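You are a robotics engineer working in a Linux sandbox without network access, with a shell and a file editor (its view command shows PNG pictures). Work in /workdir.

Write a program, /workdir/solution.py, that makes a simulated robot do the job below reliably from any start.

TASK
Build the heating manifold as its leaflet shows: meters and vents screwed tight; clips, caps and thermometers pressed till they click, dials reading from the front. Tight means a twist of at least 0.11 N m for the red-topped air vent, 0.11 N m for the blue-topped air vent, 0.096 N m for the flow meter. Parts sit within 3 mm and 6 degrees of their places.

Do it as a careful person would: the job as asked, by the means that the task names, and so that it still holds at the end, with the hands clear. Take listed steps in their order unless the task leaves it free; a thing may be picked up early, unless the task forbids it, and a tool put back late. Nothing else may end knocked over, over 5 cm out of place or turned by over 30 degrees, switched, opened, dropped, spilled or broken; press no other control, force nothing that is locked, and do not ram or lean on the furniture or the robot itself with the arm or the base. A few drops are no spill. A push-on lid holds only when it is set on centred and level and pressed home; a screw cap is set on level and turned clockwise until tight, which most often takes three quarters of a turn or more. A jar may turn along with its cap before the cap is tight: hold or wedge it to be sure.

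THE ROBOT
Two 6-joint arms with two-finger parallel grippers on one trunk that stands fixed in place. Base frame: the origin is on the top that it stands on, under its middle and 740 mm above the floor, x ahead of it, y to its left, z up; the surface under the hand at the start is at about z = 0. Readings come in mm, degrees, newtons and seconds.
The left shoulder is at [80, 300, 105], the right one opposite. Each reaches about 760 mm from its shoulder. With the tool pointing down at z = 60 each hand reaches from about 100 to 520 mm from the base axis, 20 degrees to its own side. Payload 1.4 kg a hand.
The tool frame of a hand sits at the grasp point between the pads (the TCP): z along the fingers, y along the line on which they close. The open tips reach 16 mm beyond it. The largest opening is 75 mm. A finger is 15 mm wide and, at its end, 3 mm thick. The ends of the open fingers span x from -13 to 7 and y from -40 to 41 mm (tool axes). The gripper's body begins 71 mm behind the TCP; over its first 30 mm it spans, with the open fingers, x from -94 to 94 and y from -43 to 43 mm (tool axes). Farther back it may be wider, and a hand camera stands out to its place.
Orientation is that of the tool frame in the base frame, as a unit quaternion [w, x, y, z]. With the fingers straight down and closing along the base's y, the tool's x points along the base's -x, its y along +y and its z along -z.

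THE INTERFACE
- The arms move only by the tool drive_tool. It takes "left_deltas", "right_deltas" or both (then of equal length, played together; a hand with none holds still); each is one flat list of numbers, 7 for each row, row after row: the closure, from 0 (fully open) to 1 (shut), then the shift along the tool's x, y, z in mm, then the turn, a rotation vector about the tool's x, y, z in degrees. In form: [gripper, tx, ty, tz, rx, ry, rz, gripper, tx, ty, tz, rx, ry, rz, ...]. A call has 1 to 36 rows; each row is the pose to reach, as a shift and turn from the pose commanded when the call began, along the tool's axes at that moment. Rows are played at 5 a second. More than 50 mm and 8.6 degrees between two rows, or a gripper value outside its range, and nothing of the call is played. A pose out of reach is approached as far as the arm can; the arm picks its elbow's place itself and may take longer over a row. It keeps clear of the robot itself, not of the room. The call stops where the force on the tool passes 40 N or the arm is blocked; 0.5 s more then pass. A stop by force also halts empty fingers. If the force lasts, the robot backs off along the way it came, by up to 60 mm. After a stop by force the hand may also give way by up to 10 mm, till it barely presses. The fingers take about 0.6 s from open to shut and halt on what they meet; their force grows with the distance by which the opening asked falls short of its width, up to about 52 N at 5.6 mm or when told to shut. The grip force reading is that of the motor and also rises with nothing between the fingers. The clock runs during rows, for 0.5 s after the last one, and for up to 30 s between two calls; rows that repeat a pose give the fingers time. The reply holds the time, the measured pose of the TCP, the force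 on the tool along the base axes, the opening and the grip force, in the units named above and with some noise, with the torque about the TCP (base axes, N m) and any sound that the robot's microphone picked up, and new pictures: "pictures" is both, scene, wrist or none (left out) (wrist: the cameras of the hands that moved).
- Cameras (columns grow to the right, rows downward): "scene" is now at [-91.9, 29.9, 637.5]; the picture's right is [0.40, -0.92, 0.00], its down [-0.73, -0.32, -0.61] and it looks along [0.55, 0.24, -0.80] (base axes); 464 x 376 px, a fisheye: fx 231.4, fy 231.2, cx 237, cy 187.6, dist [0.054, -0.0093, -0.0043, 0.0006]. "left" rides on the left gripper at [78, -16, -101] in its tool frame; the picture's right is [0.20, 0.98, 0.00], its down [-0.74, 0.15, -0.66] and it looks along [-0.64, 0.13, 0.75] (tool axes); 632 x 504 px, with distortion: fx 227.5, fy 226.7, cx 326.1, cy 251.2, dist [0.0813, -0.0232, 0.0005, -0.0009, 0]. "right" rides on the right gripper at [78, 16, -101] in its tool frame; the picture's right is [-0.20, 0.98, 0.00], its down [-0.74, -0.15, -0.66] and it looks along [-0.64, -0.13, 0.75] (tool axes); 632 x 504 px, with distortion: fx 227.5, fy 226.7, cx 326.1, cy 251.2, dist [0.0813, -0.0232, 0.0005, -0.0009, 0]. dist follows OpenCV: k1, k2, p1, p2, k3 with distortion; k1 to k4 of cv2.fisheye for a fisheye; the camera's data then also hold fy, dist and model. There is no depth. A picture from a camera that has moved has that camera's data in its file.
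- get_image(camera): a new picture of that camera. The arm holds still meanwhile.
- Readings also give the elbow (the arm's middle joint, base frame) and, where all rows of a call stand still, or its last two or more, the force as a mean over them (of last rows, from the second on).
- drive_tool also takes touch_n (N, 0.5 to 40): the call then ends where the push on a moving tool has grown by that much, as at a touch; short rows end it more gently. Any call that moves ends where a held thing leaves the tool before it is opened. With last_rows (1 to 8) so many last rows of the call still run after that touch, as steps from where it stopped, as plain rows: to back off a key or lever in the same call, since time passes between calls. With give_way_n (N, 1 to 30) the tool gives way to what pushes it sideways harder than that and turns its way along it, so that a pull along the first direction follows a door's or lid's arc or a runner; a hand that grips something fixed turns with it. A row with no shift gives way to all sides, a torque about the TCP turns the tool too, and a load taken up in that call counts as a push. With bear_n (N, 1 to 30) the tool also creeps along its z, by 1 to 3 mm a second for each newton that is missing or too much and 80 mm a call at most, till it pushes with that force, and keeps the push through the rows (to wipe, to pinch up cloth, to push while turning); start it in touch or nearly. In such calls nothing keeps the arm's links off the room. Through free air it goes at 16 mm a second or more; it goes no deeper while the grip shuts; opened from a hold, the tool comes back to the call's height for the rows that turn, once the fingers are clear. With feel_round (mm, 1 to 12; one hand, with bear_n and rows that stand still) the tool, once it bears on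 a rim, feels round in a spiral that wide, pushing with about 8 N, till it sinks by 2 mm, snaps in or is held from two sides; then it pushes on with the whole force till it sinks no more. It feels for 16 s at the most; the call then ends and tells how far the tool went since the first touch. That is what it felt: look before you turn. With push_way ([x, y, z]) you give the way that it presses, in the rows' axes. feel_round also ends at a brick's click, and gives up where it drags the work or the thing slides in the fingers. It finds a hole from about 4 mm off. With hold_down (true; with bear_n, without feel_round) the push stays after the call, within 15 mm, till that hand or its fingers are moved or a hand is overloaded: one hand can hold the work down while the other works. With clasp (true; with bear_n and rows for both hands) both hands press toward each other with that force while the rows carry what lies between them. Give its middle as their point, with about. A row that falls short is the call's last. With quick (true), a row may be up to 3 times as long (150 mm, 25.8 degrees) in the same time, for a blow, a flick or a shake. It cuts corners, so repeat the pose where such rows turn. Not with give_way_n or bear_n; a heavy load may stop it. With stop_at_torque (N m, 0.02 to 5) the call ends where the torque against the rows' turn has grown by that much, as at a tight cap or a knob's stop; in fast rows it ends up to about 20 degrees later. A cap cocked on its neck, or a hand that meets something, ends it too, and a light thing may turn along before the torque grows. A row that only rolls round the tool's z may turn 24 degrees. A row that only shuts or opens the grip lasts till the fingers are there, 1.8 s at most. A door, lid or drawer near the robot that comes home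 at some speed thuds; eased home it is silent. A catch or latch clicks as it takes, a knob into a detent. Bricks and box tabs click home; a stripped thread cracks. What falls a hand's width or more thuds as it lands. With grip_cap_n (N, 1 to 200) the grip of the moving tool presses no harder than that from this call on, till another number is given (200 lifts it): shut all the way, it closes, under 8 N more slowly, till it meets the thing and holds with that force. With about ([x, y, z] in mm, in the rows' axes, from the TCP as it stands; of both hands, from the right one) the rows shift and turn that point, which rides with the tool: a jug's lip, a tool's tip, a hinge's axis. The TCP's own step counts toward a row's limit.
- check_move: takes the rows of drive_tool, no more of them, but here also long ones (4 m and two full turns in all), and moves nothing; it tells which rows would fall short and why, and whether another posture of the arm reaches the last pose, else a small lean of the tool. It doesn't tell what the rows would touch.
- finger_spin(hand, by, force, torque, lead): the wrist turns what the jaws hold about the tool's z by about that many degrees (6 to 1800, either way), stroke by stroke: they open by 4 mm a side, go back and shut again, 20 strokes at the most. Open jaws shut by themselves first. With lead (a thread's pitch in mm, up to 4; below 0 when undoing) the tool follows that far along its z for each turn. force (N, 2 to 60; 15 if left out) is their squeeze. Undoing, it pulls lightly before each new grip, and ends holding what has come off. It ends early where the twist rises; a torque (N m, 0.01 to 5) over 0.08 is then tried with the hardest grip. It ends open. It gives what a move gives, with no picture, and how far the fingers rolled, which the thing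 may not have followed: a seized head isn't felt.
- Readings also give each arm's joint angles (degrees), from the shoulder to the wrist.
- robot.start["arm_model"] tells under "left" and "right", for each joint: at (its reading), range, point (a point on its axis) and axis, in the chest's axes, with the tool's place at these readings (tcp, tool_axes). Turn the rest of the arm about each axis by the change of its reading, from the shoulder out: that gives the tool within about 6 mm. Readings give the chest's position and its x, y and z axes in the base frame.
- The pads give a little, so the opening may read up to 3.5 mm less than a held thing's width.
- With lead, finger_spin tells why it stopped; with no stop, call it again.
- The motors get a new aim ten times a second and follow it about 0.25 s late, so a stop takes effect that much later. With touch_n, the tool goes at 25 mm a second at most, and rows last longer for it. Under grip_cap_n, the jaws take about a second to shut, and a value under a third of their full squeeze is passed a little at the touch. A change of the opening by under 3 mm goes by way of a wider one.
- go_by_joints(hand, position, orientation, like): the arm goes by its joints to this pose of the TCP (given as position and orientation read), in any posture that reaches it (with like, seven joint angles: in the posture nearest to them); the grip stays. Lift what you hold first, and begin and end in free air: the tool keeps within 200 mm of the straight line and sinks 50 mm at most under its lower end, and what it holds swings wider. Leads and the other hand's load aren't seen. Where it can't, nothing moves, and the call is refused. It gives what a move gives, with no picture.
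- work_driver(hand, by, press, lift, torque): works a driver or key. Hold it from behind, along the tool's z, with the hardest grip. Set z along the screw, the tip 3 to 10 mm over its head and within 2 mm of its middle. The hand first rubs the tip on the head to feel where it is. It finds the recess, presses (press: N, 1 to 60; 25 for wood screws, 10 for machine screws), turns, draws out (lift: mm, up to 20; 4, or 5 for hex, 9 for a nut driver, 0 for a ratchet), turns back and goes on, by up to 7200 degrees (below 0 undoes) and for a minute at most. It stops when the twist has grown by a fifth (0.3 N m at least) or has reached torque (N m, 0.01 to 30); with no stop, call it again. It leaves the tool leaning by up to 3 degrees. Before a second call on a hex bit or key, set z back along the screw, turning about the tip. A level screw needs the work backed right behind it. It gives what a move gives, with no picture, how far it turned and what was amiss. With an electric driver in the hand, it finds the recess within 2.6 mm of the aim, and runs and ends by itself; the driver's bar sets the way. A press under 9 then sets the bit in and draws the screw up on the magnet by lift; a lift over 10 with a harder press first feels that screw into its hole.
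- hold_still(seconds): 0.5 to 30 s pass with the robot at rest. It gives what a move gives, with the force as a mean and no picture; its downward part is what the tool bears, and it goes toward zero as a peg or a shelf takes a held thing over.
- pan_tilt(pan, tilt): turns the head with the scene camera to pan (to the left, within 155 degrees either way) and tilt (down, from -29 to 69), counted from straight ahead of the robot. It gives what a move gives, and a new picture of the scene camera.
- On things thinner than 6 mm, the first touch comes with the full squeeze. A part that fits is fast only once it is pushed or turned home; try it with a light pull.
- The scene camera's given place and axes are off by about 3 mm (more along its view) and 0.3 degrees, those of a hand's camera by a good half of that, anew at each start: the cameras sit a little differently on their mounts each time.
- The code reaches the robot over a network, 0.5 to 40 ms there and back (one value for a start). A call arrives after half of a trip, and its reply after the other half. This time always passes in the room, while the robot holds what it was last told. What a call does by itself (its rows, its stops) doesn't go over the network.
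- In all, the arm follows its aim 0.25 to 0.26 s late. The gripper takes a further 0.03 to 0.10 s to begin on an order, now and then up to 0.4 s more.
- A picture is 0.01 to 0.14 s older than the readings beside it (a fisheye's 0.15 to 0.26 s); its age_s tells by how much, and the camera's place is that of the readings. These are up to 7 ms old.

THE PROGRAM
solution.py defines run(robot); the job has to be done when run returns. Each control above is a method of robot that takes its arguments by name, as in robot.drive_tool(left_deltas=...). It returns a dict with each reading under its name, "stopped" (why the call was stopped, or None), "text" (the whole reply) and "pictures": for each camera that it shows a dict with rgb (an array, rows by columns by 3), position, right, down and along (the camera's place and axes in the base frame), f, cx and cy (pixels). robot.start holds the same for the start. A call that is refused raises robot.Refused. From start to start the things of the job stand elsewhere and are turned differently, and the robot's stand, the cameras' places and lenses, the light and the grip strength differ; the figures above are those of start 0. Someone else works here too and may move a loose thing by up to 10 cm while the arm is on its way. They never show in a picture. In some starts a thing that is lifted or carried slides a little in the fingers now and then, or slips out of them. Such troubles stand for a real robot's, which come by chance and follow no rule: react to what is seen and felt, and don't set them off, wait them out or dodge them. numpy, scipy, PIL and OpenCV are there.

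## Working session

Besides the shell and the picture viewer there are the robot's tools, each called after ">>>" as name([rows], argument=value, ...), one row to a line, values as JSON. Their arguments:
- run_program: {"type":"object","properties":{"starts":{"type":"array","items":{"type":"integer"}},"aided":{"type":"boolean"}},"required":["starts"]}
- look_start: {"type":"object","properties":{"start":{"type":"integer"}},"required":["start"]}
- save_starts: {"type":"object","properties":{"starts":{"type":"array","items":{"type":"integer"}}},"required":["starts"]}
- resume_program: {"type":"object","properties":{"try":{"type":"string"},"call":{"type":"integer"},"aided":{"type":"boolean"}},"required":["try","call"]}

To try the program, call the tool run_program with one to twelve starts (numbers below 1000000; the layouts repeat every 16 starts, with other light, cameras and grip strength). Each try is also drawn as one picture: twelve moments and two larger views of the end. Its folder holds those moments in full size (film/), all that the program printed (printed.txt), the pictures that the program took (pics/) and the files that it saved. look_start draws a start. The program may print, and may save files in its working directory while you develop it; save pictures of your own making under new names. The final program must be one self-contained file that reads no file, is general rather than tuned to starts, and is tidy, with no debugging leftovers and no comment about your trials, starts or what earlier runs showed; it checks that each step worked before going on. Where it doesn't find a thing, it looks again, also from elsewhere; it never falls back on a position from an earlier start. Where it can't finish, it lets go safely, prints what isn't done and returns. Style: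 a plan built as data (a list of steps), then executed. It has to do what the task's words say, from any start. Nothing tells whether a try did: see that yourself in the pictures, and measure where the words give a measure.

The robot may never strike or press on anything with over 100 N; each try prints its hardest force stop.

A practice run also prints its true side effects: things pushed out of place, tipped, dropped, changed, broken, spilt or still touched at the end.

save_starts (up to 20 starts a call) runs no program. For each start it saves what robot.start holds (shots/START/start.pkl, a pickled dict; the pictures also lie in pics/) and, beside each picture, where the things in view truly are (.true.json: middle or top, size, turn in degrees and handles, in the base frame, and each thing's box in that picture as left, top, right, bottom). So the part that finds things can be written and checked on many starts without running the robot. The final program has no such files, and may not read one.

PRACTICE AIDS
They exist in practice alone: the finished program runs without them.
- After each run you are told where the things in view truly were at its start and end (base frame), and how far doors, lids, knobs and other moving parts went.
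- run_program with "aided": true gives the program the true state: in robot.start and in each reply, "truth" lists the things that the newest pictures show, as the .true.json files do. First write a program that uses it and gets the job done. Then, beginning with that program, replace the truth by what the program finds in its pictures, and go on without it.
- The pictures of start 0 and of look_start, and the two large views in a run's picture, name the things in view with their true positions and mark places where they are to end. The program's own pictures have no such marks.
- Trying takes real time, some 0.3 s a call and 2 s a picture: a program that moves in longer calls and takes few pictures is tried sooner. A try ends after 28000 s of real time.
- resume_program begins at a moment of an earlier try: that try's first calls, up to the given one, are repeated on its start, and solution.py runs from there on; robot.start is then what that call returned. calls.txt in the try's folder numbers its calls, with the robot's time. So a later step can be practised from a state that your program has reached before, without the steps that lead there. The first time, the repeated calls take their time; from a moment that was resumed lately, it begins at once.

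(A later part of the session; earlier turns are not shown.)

```bash
cd /workdir; ls -la . src dev runs | head -120
```

```text
.:
total 68
drwxr-xr-x  9 agent agent  4096 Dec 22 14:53 .
drwxr-xr-x 22 root  root   4096 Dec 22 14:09 ..
drwxr-xr-x  2 agent agent  4096 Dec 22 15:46 dev
drwxr-xr-x  2 agent agent  4096 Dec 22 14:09 pics
drwxr-xr-x 24 agent agent  4096 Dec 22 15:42 runs
drwxr-xr-x 18 agent agent  4096 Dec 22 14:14 shots
-rw-r--r--  1 agent agent 26730 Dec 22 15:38 solution.py
drwxr-xr-x  2 agent agent  4096 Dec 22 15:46 src
drwxr-xr-x  3 agent agent  4096 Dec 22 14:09 start0
drwxr-xr-x  2 agent agent  4096 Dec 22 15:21 tmp

dev:
total 144
drwxr-xr-x 2 agent agent 4096 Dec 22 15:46 .
drwxr-xr-x 9 agent agent 4096 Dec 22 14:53 ..
-rw-r--r-- 1 agent agent  687 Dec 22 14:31 an1.py
-rw-r--r-- 1 agent agent 1807 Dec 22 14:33 armx.py
-rw-r--r-- 1 agent agent 2533 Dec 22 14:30 ba.py
-rw-r--r-- 1 agent agent 3792 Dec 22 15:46 cal1.py
-rw-r--r-- 1 agent agent  958 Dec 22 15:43 data.py
-rw-r--r-- 1 agent agent 1000 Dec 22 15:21 err1.py
-rw-r--r-- 1 agent agent 2306 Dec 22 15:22 err2.py
-rw-r--r-- 1 agent agent 1571 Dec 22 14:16 ex1.py
-rw-r--r-- 1 agent agent 1867 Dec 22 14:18 ex2.py
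-rw-r--r-- 1 agent agent 1582 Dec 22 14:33 ex3.py
-rw-r--r-- 1 agent agent 1429 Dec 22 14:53 ex4.py
-rw-r--r-- 1 agent agent 2030 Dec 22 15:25 ex5.py
-rw-r--r-- 1 agent agent  763 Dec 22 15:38 ex6.py
-rw-r--r-- 1 agent agent 1376 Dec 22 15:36 f1.py
-rw-r--r-- 1 agent agent 3136 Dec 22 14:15 geo.py
-rw-r--r-- 1 agent agent  571 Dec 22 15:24 lag1.py
-rw-r--r-- 1 agent agent 2319 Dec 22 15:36 lib.py
-rw-r--r-- 1 agent agent  585 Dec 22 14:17 mo.py
-rw-r--r-- 1 agent agent  940 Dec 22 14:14 mont.py
-rw-r--r-- 1 agent agent 1063 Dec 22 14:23 ortho.py
-rw-r--r-- 1 agent agent 1461 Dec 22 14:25 plate0.py
-rw-r--r-- 1 agent agent 2010 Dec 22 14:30 plate1.py
-rw-r--r-- 1 agent agent 1331 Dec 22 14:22 sh.py
-rw-r--r-- 1 agent agent  640 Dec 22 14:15 t1.py
-rw-r--r-- 1 agent agent  710 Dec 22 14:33 t2.py
-rw-r--r-- 1 agent agent  369 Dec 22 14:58 t3.py
-rw-r--r-- 1 agent agent  336 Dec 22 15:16 w3.py
-rw-r--r-- 1 agent agent  835 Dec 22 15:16 w4.py
-rw-r--r-- 1 agent agent 1199 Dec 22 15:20 w5.py
-rw-r--r-- 1 agent agent 6044 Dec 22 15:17 world1.py
-rw-r--r-- 1 agent agent  592 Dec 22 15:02 world2.py
-rw-r--r-- 1 agent agent 1063 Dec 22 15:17 world3.py
-rw-r--r-- 1 agent agent  915 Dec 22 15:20 world4.py

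runs:
total 96
drwxr-xr-x 24 agent agent 4096 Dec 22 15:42 .
drwxr-xr-x  9 agent agent 4096 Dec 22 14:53 ..
drwxr-xr-x  3 agent agent 4096 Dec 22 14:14 002_start1
drwxr-xr-x  4 agent agent 4096 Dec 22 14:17 003_start4
drwxr-xr-x  4 agent agent 4096 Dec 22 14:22 004_start4
drwxr-xr-x  4 agent agent 4096 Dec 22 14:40 005_start4
drwxr-xr-x  4 agent agent 4096 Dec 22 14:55 006_start4
drwxr-xr-x  4 agent agent 4096 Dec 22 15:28 007_start4
drwxr-xr-x  4 agent agent 4096 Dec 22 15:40 008_start0
drwxr-xr-x  4 agent agent 4096 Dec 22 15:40 008_start1
drwxr-xr-x  4 agent agent 4096 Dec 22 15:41 008_start10
drwxr-xr-x  4 agent agent 4096 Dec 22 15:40 008_start2
drwxr-xr-x  4 agent agent 4096 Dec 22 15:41 008_start3
drwxr-xr-x  4 agent agent 4096 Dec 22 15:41 008_start5
drwxr-xr-x  4 agent agent 4096 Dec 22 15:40 008_start6
drwxr-xr-x  4 agent agent 4096 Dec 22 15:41 008_start9
drwxr-xr-x  4 agent agent 4096 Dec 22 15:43 009_start11
drwxr-xr-x  4 agent agent 4096 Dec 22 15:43 009_start12
drwxr-xr-x  4 agent agent 4096 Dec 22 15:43 009_start13
drwxr-xr-x  4 agent agent 4096 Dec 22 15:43 009_start14
drwxr-xr-x  4 agent agent 4096 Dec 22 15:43 009_start15
drwxr-xr-x  4 agent agent 4096 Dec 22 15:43 009_start4
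drwxr-xr-x  4 agent agent 4096 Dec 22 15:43 009_start7
drwxr-xr-x  4 agent agent 4096 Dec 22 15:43 009_start8

src:
total 52
drwxr-xr-x 2 agent agent 4096 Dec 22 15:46 .
drwxr-xr-x 9 agent agent 4096 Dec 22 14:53 ..
-rw-r--r-- 1 agent agent 4173 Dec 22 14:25 10_geometry.py
-rw-r--r-- 1 agent agent 7055 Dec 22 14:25 20_shapes.py
-rw-r--r-- 1 agent agent 4910 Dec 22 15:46 30_models.py
-rw-r--r-- 1 agent agent 7987 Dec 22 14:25 40_fit.py
-rw-r--r-- 1 agent agent 8803 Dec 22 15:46 50_kinematics.py
```

```bash
cd /workdir; cat src/10_geometry.py src/20_shapes.py src/30_models.py
```

```text
import itertools

import cv2
import numpy as np
from scipy.spatial import ConvexHull
from scipy.spatial.transform import Rotation

# ---------------------------------------------------------------------------
# Geometry: lengths in mm, angles in degrees, poses as 4 x 4 matrices
# ---------------------------------------------------------------------------

RAD = np.pi / 180
EX, EY, EZ = np.eye(3)
DOWN = np.diag([-1.0, 1.0, -1.0])


def rot(vector):
    return cv2.Rodrigues(np.asarray(vector, float) * RAD)[0]


def rotvec(matrix):
    return Rotation.from_matrix(matrix).as_rotvec() / RAD


def pose(place=(0, 0, 0), axes=np.eye(3)):
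    out = np.eye(4)
    out[:3, :3], out[:3, 3] = axes, place
    return out


def inv(frame):
    return pose(-frame[:3, :3].T @ frame[:3, 3], frame[:3, :3].T)


def apply(frame, points):
    return np.asarray(points, float) @ frame[:3, :3].T + frame[:3, 3]


def moved(frame, twist):
    """The frame shifted, and turned about its own origin, along the outer axes."""
    turn = rot(twist[3:]) if len(twist) > 3 else np.eye(3)
    return pose(frame[:3, 3] + twist[:3], turn @ frame[:3, :3])


def twist_to(start, end):
    return np.r_[end[:3, 3] - start[:3, 3], rotvec(end[:3, :3] @ start[:3, :3].T)]


def norm(vector):
    return np.linalg.norm(vector, axis=-1)


def unit(vector):
    return vector / np.maximum(norm(vector), 1e-9)[..., None]


def heading(vector):
    return np.arctan2(vector[1], vector[0]) / RAD


def wrap(angle, period=360):
    return (angle + period / 2) % period - period / 2


def angle_between(a, b):
    return np.arctan2(norm(np.cross(a, b)), a @ b) / RAD


def swing(a, b):
    """The smallest rotation that takes direction a to direction b."""
    return rot(unit(np.cross(a, b) + 1e-8 * EX) * angle_between(a, b))


class Picture:
    """A camera picture with its lens model."""

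    def __init__(self, data):
        self.rgb = data["rgb"]
        self.size = np.array(self.rgb.shape[1::-1])
        self.focal = np.array([data["f"], data["fy"]])
        self.centre = np.array([data["cx"], data["cy"]])
        self.dist = np.array(data["dist"], float)
        self.fisheye = data["model"] == "fisheye"
        axes = np.array([data["right"], data["down"], data["along"]]).T
        self.given = pose(data["position"], Rotation.from_matrix(axes).as_matrix())
        self.pose = self.given
        self.smooth = cv2.GaussianBlur(self.rgb.astype(np.float32), (0, 0), 0.6)

    def project(self, points):
        local = (np.asarray(points, float) - self.pose[:3, 3]) @ self.pose[:3, :3]
        d = self.dist
        if self.fisheye:
            r = norm(local[..., :2]) + 1e-9
            t = np.arctan2(r, local[..., 2])
            flat = local[..., :2] * (t * np.polyval([*d[::-1], 1], t * t) / r)[..., None]
        else:
            flat = local[..., :2] / np.maximum(local[..., 2:], 1e-3)
            r2 = (flat ** 2).sum(-1, keepdims=True)
            skew = d[[3, 2]]
            radial = np.polyval([d[4], d[1], d[0], 1], np.minimum(r2, 3.2))
            flat = flat * (radial + 2 * (flat @ skew)[..., None]) + r2 * skew
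        return flat * self.focal + self.centre

    def rays(self, pixels):
        pixels = np.asarray(pixels, float).reshape(-1, 1, 2)
        lens = np.eye(3)
        lens[[0, 1], [0, 1]], lens[:2, 2] = self.focal, self.centre
        if self.fisheye:
            flat = cv2.fisheye.undistortPoints(pixels, lens, self.dist)
        else:
            flat = cv2.undistortPointsIter(pixels, lens, self.dist, None, None, (1, 12, 0))
        flat = flat.reshape(-1, 2)
        return unit(np.c_[flat, np.ones(len(flat))]) @ self.pose[:3, :3].T

    def on_level(self, pixels, z):
        rays = self.rays(pixels)
        return self.pose[:3, 3] + rays * ((z - self.pose[2, 3]) / rays[:, 2:])

    def inside(self, pixels, margin=3):
        return ((pixels > margin) & (pixels < self.size - 1 - margin)).all(-1)

    def colours(self, pixels):
        grid = pixels.astype(np.float32).reshape(len(pixels), -1, 2)
        out = cv2.remap(self.smooth, grid, None, cv2.INTER_LINEAR, borderMode=cv2.BORDER_REPLICATE)
        return out.reshape(pixels.shape[:-1] + (3,))


# ---------------------------------------------------------------------------
# Shapes: convex solids and solids of revolution, their edges, and ray casting
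# ---------------------------------------------------------------------------

TABLE, SLATE, WHITE, RED, BLUE, BLACK, WOOD, BARK, BRASS, STEEL, HAND = range(11)
COLOURS = np.array([[105, 130, 105], [75, 80, 85], [225, 225, 220], [200, 40, 35], [35, 80, 190],
                    [35, 35, 35], [215, 165, 105], [85, 60, 30], [140, 115, 55], [160, 160, 160],
                    [35, 35, 35]], float)


class Hull:
    """A convex solid."""

    def __init__(self, points, material, spacing=2.5):
        points = np.asarray(points, float)
        hull = ConvexHull(points)
        self.planes = hull.equations[np.unique(hull.equations.round(4), axis=0, return_index=True)[1]]
        self.material = material
        self.centre = (points.min(0) + points.max(0)) / 2
        self.radius = norm(points - self.centre).max()
        edges = {}
        for i, others in enumerate(hull.neighbors):
            for j in others[others > i]:
                if hull.equations[i, :3] @ hull.equations[j, :3] < 0.9995:
                    edges[tuple(np.intersect1d(hull.simplices[i], hull.simplices[j]))] = i, j
        rows = [np.zeros((0, 12))]
        for (a, b), (i, j) in sorted(edges.items()):
            along = points[b] - points[a]
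            count = int(norm(along) / spacing - 0.0137)
            for k in range(count):
                rows.append(np.r_[points[a] + along * (k + 1) / (count + 1), unit(along) * spacing,
                                  hull.equations[i, :3], hull.equations[j, :3]][None])
        self.samples = np.vstack(rows)

    def edges(self, eye):
        """Points and steps along the edges, and which of them may show from the eye."""
        points, steps, first, second = np.split(self.samples, 4, axis=1)
        front = [((eye - points) * normal).sum(1) > 0 for normal in (first, second)]
        sharp = (first * second).sum(1) < 0.6
        return points, steps, (front[0] != front[1]) | (front[0] & sharp)

    def cast(self, eye, rays):
        slope = rays @ self.planes[:, :3].T
        depth = -(self.planes[:, :3] @ eye + self.planes[:, 3]) / np.where(slope == 0, 1e-12, slope)
        enter = np.where(slope < 0, depth, -np.inf).max(1)
        leave = np.where(slope >= 0, depth, np.inf).min(1)
        return np.where((enter < leave) & (enter > 0), enter, np.inf), self.material


class Lathe:
    """A solid of revolution, from a profile of (radius, height, material of the stretch that follows)."""

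    def __init__(self, profile, place=(0, 0, 0), axis=EZ):
        self.r, self.h, material = np.array(profile, float).T
        self.material = material[:-1].astype(int)
        self.frame = pose(place, swing(EZ, np.asarray(axis, float)))
        self.centre = apply(self.frame, EZ * (self.h.min() + self.h.max()) / 2)
        self.radius = np.hypot(self.r.max(), np.ptp(self.h) / 2)
        rims = []
        for r, h in zip(self.r, self.h):
            count = 4 * int(np.sqrt(r) * 2.13)
            for a in np.arange(count) * 2 * np.pi / max(count, 1):
                c, s = r * np.cos(a), r * np.sin(a)
                rims.append([c, s, h, -s * 2 * np.pi / count, c * 2 * np.pi / count, 0])
        self.rims = np.array(rims)
        flanks = []
        for i, rise in enumerate(np.diff(self.h)):
            count = int(rise / 1.83)
            for k in range(count):
                t, slope = (k + 0.5) / count, (self.r[i + 1] - self.r[i]) / rise
                flanks += [[self.r[i] + slope * rise * t, self.h[i] + rise * t, slope, rise / count, side]
                           for side in (-1, 1)]
        self.flanks = np.array(flanks).reshape(-1, 5)

    def edges(self, eye):
        eye = apply(inv(self.frame), eye)
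        r, h, slope, step, side = self.flanks.T
        cosine = (r + slope * (eye[2] - h)) / max(norm(eye[:2]), 1e-6)
        a = np.arctan2(eye[1], eye[0]) + side * np.arccos(np.clip(cosine, -1, 1))
        c, s = np.cos(a), np.sin(a)
        points = np.vstack([self.rims[:, :3], np.c_[r * c, r * s, h]])
        steps = np.vstack([self.rims[:, 3:], np.c_[slope * c, slope * s, np.ones(len(r))] * step[:, None]])
        shown = np.r_[np.ones(len(self.rims), bool), abs(cosine) < 1]
        return apply(self.frame, points), steps @ self.frame[:3, :3].T, shown

    def cast(self, eye, rays):
        eye, rays = apply(inv(self.frame), eye), rays @ self.frame[:3, :3]
        rise = np.diff(self.h)
        rise = np.where(abs(rise) < 0.01, 0.01, rise)
        slope = np.diff(self.r) / rise
        r0, dr = self.r[:-1] + slope * (eye[2] - self.h[:-1]), slope * rays[:, 2:]
        a = (rays[:, :2] ** 2).sum(1)[:, None] - dr ** 2
        b = (rays[:, :2] @ eye[:2])[:, None] - r0 * dr
        square = b * b - a * (eye[:2] @ eye[:2] - r0 ** 2)
        best = np.full(a.shape, np.inf)
        for sign in (-1, 1):
            depth = (sign * np.sqrt(abs(square)) - b) / np.where(a == 0, 1e-12, a)
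            t = (eye[2] + depth * rays[:, 2:] - self.h[:-1]) / rise
            best = np.where((square >= 0) & (t >= 0) & (t <= 1) & (depth > 0), np.minimum(best, depth), best)
        return best.min(1), self.material[best.argmin(1)]


def box(xs, ys, zs, material, spacing=2.5):
    return Hull(list(itertools.product(xs, ys, zs)), material, spacing)


def beam(xs, half, z, fillet, material):
    """A square beam along x with rounded long edges."""
    corners = [(a * (half - fillet + fillet * np.cos(t)), z + b * (half - fillet + fillet * np.sin(t)))
               for a in (-1, 1) for b in (-1, 1) for t in np.linspace(0, np.pi / 2, 4)]
    return Hull([(x, *corner) for x in xs for corner in corners], material, 3.5)


class Body:
    """A shape (a list of solids) at a pose."""

    def __init__(self, shape, frame, held=False):
        self.shape, self.pose, self.held = shape, frame, held

    def edges(self, eye):
        eye = apply(inv(self.pose), eye)
        points, steps, shown = map(np.concatenate, zip(*[solid.edges(eye) for solid in self.shape]))
        return apply(self.pose, points), steps @ self.pose[:3, :3].T, shown


def cast(bodies, eye, rays):
    """Depth, material and index of the body that each ray meets first; the table is the background."""
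    depth = np.full(len(rays), np.inf)
    material, index = np.full(len(rays), TABLE), np.full(len(rays), -1)
    for i, body in enumerate(bodies):
        origin, local = apply(inv(body.pose), eye), rays @ body.pose[:3, :3]
        for solid in body.shape:
            way = solid.centre - origin
            near = np.flatnonzero(way @ way - (local @ way) ** 2 < solid.radius ** 2 + 1)
            if len(near):
                found, stuff = solid.cast(origin, local[near])
                closer = found < depth[near]
                near = near[closer]
                depth[near], index[near] = found[closer], i
                material[near] = np.broadcast_to(stuff, closer.shape)[closer]
    return depth, material, index


# ---------------------------------------------------------------------------
# The kit and the hand, as shapes with their origin at the foot
# ---------------------------------------------------------------------------

TRAY_TOP = 17.0


def plate_shape():
    solids = [box((-95, 95), (-145, 145), (0, 7.8), SLATE, 5.1), box((-92.6, -79.4), (-55, 55), (7.8, 8), WHITE)]
    for y in (-85, 85):
        solids.append(box((-77.6, 77.6), (y - 13.8, y + 13.8), (7.8, 19.5), STEEL, 3.5))
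    for x, colour in ((48, RED), (-48, BLUE)):
        solids.append(box((x - 12, x + 12), (108, 138), (7.8, 8), colour))
        for side in (-1, 1):
            solids.append(Lathe([(17.3, 7.8, WHITE), (17.3, 22.5, WHITE), (14, 20.5, WHITE), (14, 7.8, WHITE)],
                                (x, side * 50, 0)))
            solids.append(box((x - 16.6, x + 16.6), (side * 76.3, side * 93.7), (19.5, 30), BLACK))
            solids += [box((x + a * 16.8, x + a * 25.1), (side * 85 + b * 11.7, side * 85 + b * 13.8),
                           (19.5, 29.4), STEEL, 2) for a in (-1, 1) for b in (-1, 1)]
    return solids


def tray_shape(length, width, holes):
    xs, ys = (-length / 2, length / 2), (-width / 2, width / 2)
    solids = [box(xs, ys, (TRAY_TOP - 0.1, TRAY_TOP), WOOD, 6.1), box(xs, ys, (0, TRAY_TOP - 0.1), BARK, 6.1)]
    return solids + [Lathe([(r, TRAY_TOP + 0.05, BARK), (0, TRAY_TOP + 0.05, BARK)], (x, y, 0))
                     for x, y, r, _ in holes]


def tube(outer, inner, low, high, x, floor=51.1):
    return Lathe([(outer, low, BRASS), (outer, high, BRASS), (inner, high, BRASS), (inner, floor, BRASS),
                  (0, floor, BRASS)], (x, 0, 0))


def bar_shape(colour):
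    solids = [beam((-104.5, 104.5), 16, 35, 2.5, STEEL), beam((-136.4, -105), 16, 35, 2.5, BRASS),
              beam((105, 136.4), 16, 35, 2.5, BRASS), beam((-139, -136.4), 16, 35, 2.5, colour),
              Lathe([(16.7, 139, colour), (16.7, 147.5, colour), (0, 147.5, colour)], (0, 0, 35), -EX),
              Lathe([(12.5, 136.4, BRASS), (12.5, 144.7, BRASS), (0, 144.7, BRASS)], (0, 0, 35), EX),
              box((-55, 55), (-16.2, -15), (28, 42), colour), tube(8.6, 6, 51, 74, -121), tube(10.3, 7.3, 51, 61, 121)]
    for x in (-50, 0, 50):
        solids.append(Lathe([(0, 0, BRASS), (11, 0, BRASS), (11, 19, BRASS)], (x, 0, 0)))
        if colour == RED:
            solids.append(tube(12, 8.3, 51, 61, x))
        else:
            solids += [Lathe([(16, 51, BRASS), (16, 57, BRASS), (12.6, 57, BRASS)], (x, 0, 0)), tube(12.6, 9, 57, 66, x)]
    return solids


def clip_shape():
    bridge = [(x, side * y, z) for x in (-9, 9) for side in (-1, 1) for y, z in ((22.4, 44.7), (19.2, 49.8))]
    return [Hull(bridge, BLACK)] + [box((-9, 9), (side * 17.8, side * 22.4), (0, 44.7), BLACK) for side in (-1, 1)]


def vent_shape(colour):
    return [Lathe([(0, 0, BRASS), (6, 0, BRASS), (6, 8.6, BRASS), (9.6, 8.6, BRASS), (9.6, 14.6, BRASS),
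                   (13.6, 17, BRASS), (13.6, 50, BRASS), (12.3, 51, colour), (4.2, 52, colour), (4.2, 59, colour),
                   (0, 59, colour)])]


def dial_shape(colour):
    return [Lathe([(0, 0, BRASS), (4.5, 0, BRASS), (4.5, 21, colour), (19.9, 21, colour), (19.9, 33, colour),
                   (17.5, 33, WHITE), (0, 33, WHITE)])]


METER_SHAPE = [Lathe([(0, 0, BRASS), (7, 0, BRASS), (7, 8, BRASS), (10, 8, BRASS), (10, 14.3, RED), (10.7, 14.3, RED),
                      (10.7, 27.4, RED), (6.5, 27.4, WHITE), (6.5, 54.7, WHITE), (5, 57, WHITE), (0, 57, WHITE)])]
INSERT_SHAPE = [Lathe([(0, 0, BRASS), (7.5, 0, BRASS), (7.5, 11.3, BRASS), (9.5, 11.3, BRASS), (9.3, 22.2, BRASS),
                       (3.8, 22.2, STEEL), (1.5, 23, STEEL), (1.5, 29, STEEL), (0, 29, STEEL)])]
CAP_SHAPE = [Lathe([(0, 0, BLUE), (16, 0, BLUE), (16, 25.1, BLUE), (13.3, 30, BLUE), (0, 30, BLUE)])]

# Holes in the trays: x, y, radius and the height at which a part stands in them.
BAR_HOLES = [(x, y, 12.5, 5) for x in (-50, 0, 50) for y in (0, 80)] + [(x, -78, 5.5, 5) for x in (-50, 50)]
PART_HOLES = ([(x, y, 8.4, z) for x, z in ((-30, 5), (35, 9)) for y in (93, 31, -31)]
              + [(x, -93, 6.5, 9) for x in (35, 102)])
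PLATE_SHAPE = plate_shape()
TRAYS = [((300, 230), BAR_HOLES), ((280, 250), PART_HOLES)]

# A finger by its sections: z, the x of its back edge, and the y of its inner and outer face.
FINGER = np.array([(16, -4, 0, 2.8), (-15, -31, 0.3, 8), (-38, -52, 1.6, 16), (-62, -94, 3, 24), (-75, -94, 3, 24)])
FINGER_FRONT = 6.7


def finger_shape(side):
    corners = [[(x, side * y, z) for x in (back, FINGER_FRONT) for y in (inner, outer)]
               for z, back, inner, outer in FINGER]
    return [Hull(a + b, HAND) for a, b in zip(corners, corners[1:])]


FINGER_SHAPES = {side: finger_shape(side) for side in (-1, 1)}
PALM_SHAPE = [box((-94, 8), (-45, 45), (-105, -70), HAND), Lathe([(32, -200, HAND), (32, -105, HAND)], (-44, 0, 0))]
```

```bash
cd /workdir; cat src/40_fit.py src/50_kinematics.py
```

```text
# ---------------------------------------------------------------------------
# Fitting shapes to the edges in a picture
# ---------------------------------------------------------------------------

OPPONENT = np.array([[1, 1, 1], [3, -3, 0], [1.7, 1.7, -3.4]]) / 3


class Edges:
    """The visible edge points of some bodies in a picture, with the picture's edges found near them."""

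    def __init__(self, picture, measured, others):
        eye = picture.pose[:3, 3]
        bodies = list(measured) + list(others)
        found = [body.edges(eye) for body in measured]
        points, steps, shown = map(np.concatenate, zip(*found))
        owner = np.concatenate([np.full(len(f[0]), i) for i, f in enumerate(found)])
        pixels = picture.project(points)
        along = (picture.project(points + steps * 0.01) - pixels) * 100
        keep = np.flatnonzero(shown & picture.inside(pixels, 4) & (norm(along) > 0.4))
        reach = norm(points[keep] - eye)
        keep = keep[cast(bodies, eye, unit(points[keep] - eye))[0] > reach - 0.6]
        normals = unit(along[keep])[:, ::-1] * [1, -1]
        sides = np.zeros((2, 0), int)
        if len(keep):
            beside = np.vstack([pixels[keep] - 1.3 * normals, pixels[keep] + 1.3 * normals])
            sides = cast(bodies, eye, picture.rays(beside))[1].reshape(2, -1)
        useful = (sides[0] != sides[1]) | np.isin(sides[0], (BRASS, STEEL))
        keep, self.normals, self.sides = keep[useful], normals[useful], sides[:, useful]
        self.picture, self.index = picture, keep
        self.points, self.pixels, self.owner = points[keep], pixels[keep], owner[keep]
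        self.weights = np.minimum(norm(along[keep]) / 4, 1) * np.where(self.sides[0] == self.sides[1], 0.5, 1)
        self.slopes = np.stack([((picture.project(self.points + 0.01 * axis) - self.pixels)
                                 * self.normals).sum(1) * 100 for axis in np.eye(3)], 1)

    def jacobian(self, origin):
        """Pixels across each edge for each mm and degree of a motion about the origin."""
        return np.c_[self.slopes, np.cross(self.points - origin, self.slopes) * RAD]

    def search(self, reach, count):
        """Finds the strongest fitting edges within reach pixels across each point."""
        offsets = np.arange(-reach - 2, reach + 3.0)
        line = self.pixels[:, None] + offsets[:, None] * self.normals[:, None]
        along = self.normals[:, None, ::-1] * [1, -1]
        colour = sum(self.picture.colours(line + k * along) for k in (-1, 0, 1)) / 3 @ OPPONENT.T
        change = colour[:, 2:] - colour[:, :-2]
        expected = (COLOURS[self.sides[1]] - COLOURS[self.sides[0]]) @ OPPONENT.T
        shiny = np.isin(self.sides, (BRASS, STEEL)).any(0) & ~np.isin(self.sides, (BLACK, HAND)).any(0)
        expected[:, 0] *= np.where(shiny, 0, 1)
        size = norm(change)
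        agree = (change * unit(expected)[:, None]).sum(-1) / (size + 1e-6)
        agree = np.where(shiny[:, None], np.clip(0.8 + 2 * agree * (norm(expected) > 25)[:, None], 0, 1),
                         np.clip(2.5 * agree - 0.5, 0, 1))
        contrast = size / (colour[:, 1:-1, 0] + 40)
        strength = agree * contrast ** 2 / (contrast ** 2 + 0.12 ** 2) * self.picture.inside(line[:, 1:-1], 1)
        low, mid, high = size[:, :-2], size[:, 1:-1], size[:, 2:]
        strength = np.where((mid >= low) & (mid > high), strength[:, 1:-1], 0)
        places = offsets[2:-2] + 0.5 * (high - low) / np.maximum(2 * mid - low - high, 1e-6)
        order = np.argsort(-strength, axis=1)[:, :count]
        self.strengths = np.take_along_axis(strength, order, 1)
        self.places = np.where(self.strengths > 0, np.take_along_axis(places, order, 1), 1e3)

    def match(self, shifts, blur):
        """For the points shifted so far: how well each meets an edge, and where that edge lies."""
        near = self.strengths * np.exp(-0.5 * ((self.places - shifts[..., None]) / blur) ** 2)
        total = near.sum(-1)
        return total, (near * self.places).sum(-1) / (total + 1e-12)

    def score(self, shifts, blur):
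        near = self.strengths * np.exp(-0.5 * ((self.places - shifts[..., None]) / blur) ** 2)
        return np.log1p(near.max(-1) / 0.25) @ self.weights

    def normal_equations(self, jacobian, shifts, blur):
        total, places = self.match(shifts, blur)
        weights = self.weights * total / (total + 0.2) / (1.5 * blur) ** 2
        return (jacobian.T * weights) @ jacobian, jacobian.T @ (weights * places)


def best_alignment(edges, jacobian, offset, wide):
    """The step in the unknowns (of unit prior spread, now at offset) that lays the points on the edges."""
    size = len(offset)
    starts = [np.zeros(size)]
    if wide > 2:
        random = np.random.default_rng(0)
        mean, root = -offset, np.eye(size)
        for blur in np.geomspace(max(wide / 3, 1.5), 1.5, 4):
            draws = mean + random.standard_normal((300, size)) @ root.T
            merit = edges.score((draws @ jacobian.T).astype(np.float32), blur) - ((draws + offset) ** 2).sum(1)
            best = draws[np.argsort(-merit)[:24]]
            starts += list(best[:2])
            mean = best[:8].mean(0)
            root = np.linalg.cholesky(np.cov(best.T).reshape(size, size) + 1e-4 * np.eye(size))
    results = []
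    for step in starts:
        for blur in (2.0, 1.6, 1.3, 1.0, 1.0, 0.8, 0.8, 0.7, 0.7)[0 if wide > 1 else 3:]:
            lhs, rhs = edges.normal_equations(jacobian, jacobian @ step, blur)
            step = np.linalg.solve(lhs + np.eye(size), rhs - offset)
        results.append((edges.score(jacobian @ step, 0.9) - ((step + offset) ** 2).sum(), step, lhs))
    return max(results, key=lambda result: result[0])[1:]


def fit(picture, measured, others=(), camera_spread=None, spreads=(), rounds=3):
    """Moves the camera and the first measured bodies so that the bodies' edges meet those of the picture.

    A spread is a 6 x n matrix whose columns are the one-sigma twists that are allowed. Held bodies ride
    with the camera. Returns the unknowns, the information gained on them and each body's edge support.
    """
    camera_spread = np.zeros((6, 0)) if camera_spread is None else camera_spread
    bounds = np.cumsum([0, camera_spread.shape[1]] + [spread.shape[1] for spread in spreads])
    state, gained = np.zeros(bounds[-1]), np.zeros((bounds[-1],) * 2)
    support = np.zeros((len(measured), 2))
    riders = [body for body in [*measured, *others] if body.held]
    for turn in range(rounds):
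        edges = Edges(picture, measured, others)
        if len(edges.points) < 8:
            break
        fixed = np.array([not body.held for body in measured])[edges.owner]
        blocks = [-edges.jacobian(picture.pose[:3, 3]) @ camera_spread * fixed[:, None]]
        blocks += [edges.jacobian(measured[i].pose[:3, 3]) @ spread * (edges.owner == i)[:, None]
                   for i, spread in enumerate(spreads)]
        jacobian = np.hstack(blocks)
        wide = np.percentile(norm(jacobian), 80) if turn == 0 else norm(last_shifts[None])[0]
        edges.search(int(np.clip(2.5 * wide + 3, 4, 45)), 3 if wide < 2 else 7)
        step, gained = best_alignment(edges, jacobian, state, wide if turn == 0 else min(wide, 2))
        state = state + step
        last_shifts = jacobian @ step / np.sqrt(len(jacobian))
        camera = moved(picture.pose, camera_spread @ step[:bounds[1]])
        for i, spread in enumerate(spreads):
            measured[i].pose = moved(measured[i].pose, spread @ step[bounds[i + 1]:bounds[i + 2]])
        for body in riders:
            body.pose = camera @ inv(picture.pose) @ body.pose
        picture.pose = camera
        met = np.minimum(edges.match(jacobian @ step, 1.0)[0], 1) * edges.weights
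        support = np.stack([np.bincount(edges.owner, w, len(measured)) for w in (met, edges.weights)], 1)
        if norm(last_shifts) < 0.5:
            break
    return state, gained, support[:, 0] / (support[:, 1] + 1e-6), support[:, 1]


# ---------------------------------------------------------------------------
# Arm kinematics, and the estimate of what the arms' readings leave out
# ---------------------------------------------------------------------------

JOINTS = [0, 1, 3, 4, 5, 6]


def turns(axis, angles):
    """Rotation matrices about one axis, for an array of angles."""
    cross = np.cross(np.eye(3), axis)
    angles = np.asarray(angles)[..., None, None] * RAD
    return np.eye(3) + np.sin(angles) * cross + (1 - np.cos(angles)) * (cross @ cross)


def turned(matrices, vectors):
    return (matrices @ vectors[..., None])[..., 0]


def signed_angle(a, b, axis):
    return np.arctan2((np.cross(a, b) * axis).sum(-1), (a * b).sum(-1)) / RAD


def screws(points, axes, origin):
    """Columns of the twists, at the origin, of one degree about each axis."""
    return np.c_[np.cross(axes, origin - points) * RAD, axes].T


class Kinematics:
    """A yaw joint, three parallel pitch joints and a wrist of two joints whose axes meet."""

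    def __init__(self, start, side):
        model = start["arm_model"][side]
        chest = np.array(start["chest position"])
        self.at, self.range = np.array(model["at"])[JOINTS], np.array(model["range"])[JOINTS]
        self.points, self.axes = np.array(model["point"])[JOINTS] + chest, unit(np.array(model["axis"])[JOINTS])
        self.tool = pose(model["tcp"] + chest, Rotation.from_matrix(np.array(model["tool_axes"]).T).as_matrix())
        self.base = self.points[0] * [1, 1, 0]
        self.wrist = self.points[5] + self.axes[5] * ((self.points[4] - self.points[5]) @ self.axes[5])

    def forward(self, angles):
        """The tool's pose, and a point and the axis of each joint."""
        frame, points, axes = np.eye(4), [], []
        for point, axis, change in zip(self.points, self.axes, angles - self.at):
            points.append(apply(frame, point))
            axes.append(frame[:3, :3] @ axis)
            turn = rot(axis * change)
            frame = frame @ pose(point - turn @ point, turn)
        return frame @ self.tool, np.array(points), np.array(axes)

    def inverse(self, poses):
        """Joint angles for an array of tool poses, and how far, roughly in degrees, the arm is from stretched."""
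        yaw_axis, across, side_axis, roll_axis = self.axes[[0, 1, 4, 5]]
        motion = poses @ inv(self.tool)
        wrist = motion[..., :3, :3] @ self.wrist + motion[..., :3, 3] - self.base
        yaw = signed_angle((self.wrist - self.base) * [1, 1, 0], wrist * [1, 1, 0], yaw_axis)
        back = turns(yaw_axis, -yaw)
        spin, wrist = back @ motion[..., :3, :3], turned(back, wrist) + self.base
        roll_now = spin @ roll_axis
        side_now = unit(np.cross(across, roll_now)) * np.sign(np.cross(across, roll_axis) @ side_axis)
        pitch = signed_angle(side_axis, side_now, across)
        pitched = turns(across, pitch)
        side = signed_angle(pitched @ roll_axis, roll_now, side_now)
        roll = signed_angle(side_now, spin @ side_axis, roll_now)
        upper, fore = np.diff(self.points[1:4], axis=0)
        reach = wrist + pitched @ (self.points[3] - self.wrist) - self.points[1]
        cosine = (norm(reach) ** 2 - upper @ upper - fore @ fore) / (2 * norm(upper) * norm(fore))
        elbow = np.arccos(np.clip(cosine, -1, 1)) / RAD - signed_angle(upper, fore, across)
        shoulder = signed_angle(upper + turns(across, elbow) @ fore, reach, across)
        angles = self.at + np.stack([yaw, shoulder, elbow, pitch - shoulder - elbow, side, roll], -1)
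        return angles, (0.99 - cosine) * 200

    def exact(self, frame):
        """The joint angles of one pose, polished."""
        angles = self.inverse(frame)[0]
        reached, points, axes = self.forward(angles)
        jacobian = screws(points, axes, reached[:3, 3])
        step = np.linalg.solve(jacobian.T @ jacobian + 1e-3 * np.eye(6), jacobian.T @ twist_to(reached, frame))
        return angles + np.clip(step, -1, 1)


class Estimate:
    """A Kalman filter over the errors of the arms and cameras and the places of the landmarks."""

    def __init__(self):
        self.mean, self.cov = np.zeros(0), np.zeros((0, 0))

    def add(self, mean, spread):
        index = np.arange(len(mean)) + len(self.mean)
        self.mean, self.cov = np.r_[self.mean, mean], np.pad(self.cov, (0, len(mean)))
        self.reset(index, mean, spread)
        return index

    def reset(self, index, mean, spread):
        self.mean[index], self.cov[index], self.cov[:, index] = mean, 0, 0
        self.cov[index, index] = np.square(spread)

    def update(self, measure, information):
        """Takes in a measurement; measure() gives its Jacobian and its residual at the present mean."""
        prior = self.mean.copy()
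        for _ in range(3):
            jacobian, residual = measure()
            shared = self.cov @ jacobian.T
            gain = shared @ np.linalg.solve(np.eye(len(residual)) + information @ jacobian @ shared, information)
            self.mean = prior + gain @ (residual + jacobian @ (self.mean - prior))
        self.cov = self.cov - gain @ shared.T
        self.cov = (self.cov + self.cov.T) / 2


class ArmModel:
    """Where an arm truly is: its readings with joint offsets, sag, play, a shifted base and a camera mount."""

    PLAY = np.array([0.12, 0, 0, 0, 0.04, 0.04])
    LOCAL = np.array([0.5, 0.5, 0.4, 0.1, 0.1, 0.1])

    def __init__(self, start, side, estimate):
        self.kin, self.estimate = Kinematics(start, side), estimate
        self.offsets = estimate.add(np.zeros(6), [1.5, 1.0, 1.0, 2.0, 2.0, 2.0])
        self.sags = estimate.add([0, 0.06, 0.08, 0.3, 0.85, 0.6], [0, 0.03, 0.05, 0.1, 0.2, 0.4])
        self.stand = estimate.add(np.zeros(6), [7, 7, 3, 0.7, 0.7, 0.5])
        self.mount = estimate.add(np.zeros(6), [2, 1.5, 2.5, 0.25, 0.25, 0.25])
        self.local = estimate.add(np.zeros(6), self.LOCAL)
        self.camera = inv(read_pose(start, side)) @ Picture(start["pictures"][side]).given
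        self.sense, self.load = np.zeros(6), 0.0

    def unsettle(self):
        """What held only for the last posture is forgotten."""
        self.estimate.reset(self.local, 0, self.LOCAL * (1 + self.load))

    def weights(self, angles):
        """The torque of gravity about each joint."""
        tool, points, axes = self.kin.forward(angles)
        masses = ((points[2], 1.0, 1), (points[3], 0.8, 2), (apply(tool, [-25, 0, -110]), 1.0, 5),
                  (tool[:3, 3], self.load, 5))
        return sum(mass * 9.81e-3 * (axes * np.cross(EZ, place - points)).sum(1) * (np.arange(6) <= last)
                   for place, mass, last in masses)

    def slack(self, angles):
        mean = self.estimate.mean
        return mean[self.offsets] + mean[self.sags] * self.weights(angles) - self.PLAY * self.sense

    def footing(self):
        return moved(pose(self.kin.base), self.estimate.mean[self.stand]) @ pose(-self.kin.base)

    def tool_pose(self, angles):
        frame = self.footing() @ self.kin.forward(angles + self.slack(angles))[0]
        return moved(frame, self.estimate.mean[self.local])

    def camera_pose(self, angles):
        return self.tool_pose(angles) @ moved(self.camera, self.estimate.mean[self.mount])

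    def camera_jacobian(self, angles):
        tool, points, axes = self.kin.forward(angles + self.slack(angles))
        eye = apply(tool, self.camera[:3, 3])
        jacobian = np.zeros((6, len(self.estimate.mean)))
        jacobian[:, self.offsets] = screws(points, axes, eye)
        jacobian[:, self.sags] = jacobian[:, self.offsets] * self.weights(angles)
        for index, origin, frame in ((self.stand, self.kin.base, np.eye(3)), (self.mount, eye, tool[:3, :3]),
                                     (self.local, tool[:3, 3], np.eye(3))):
            jacobian[:3, index[:3]] = frame
            jacobian[:, index[3:]] = screws(origin, frame.T, eye)
        return jacobian

    def angles_for(self, frame):
        """The readings at which the tool truly has this pose."""
        angles = self.kin.exact(inv(self.footing()) @ moved(frame, -self.estimate.mean[self.local]))
        return angles - self.slack(angles)

    def reach(self, frames):
        """Rough readings for an array of true poses, and the degrees left to the nearest limit."""
        angles, stretch = self.kin.inverse(inv(self.footing()) @ frames)
        angles = angles - self.estimate.mean[self.offsets]
        margin = np.minimum(angles - self.kin.range[:, 0], self.kin.range[:, 1] - angles).min(-1)
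        return angles, np.minimum(margin, stretch - 3 * abs(self.estimate.mean[self.offsets[2]]))


def read_pose(reply, side):
    w, x, y, z = reply[side + "_orientation"]
    return pose(reply[side + "_position"], Rotation.from_quat([x, y, z, w]).as_matrix())
```

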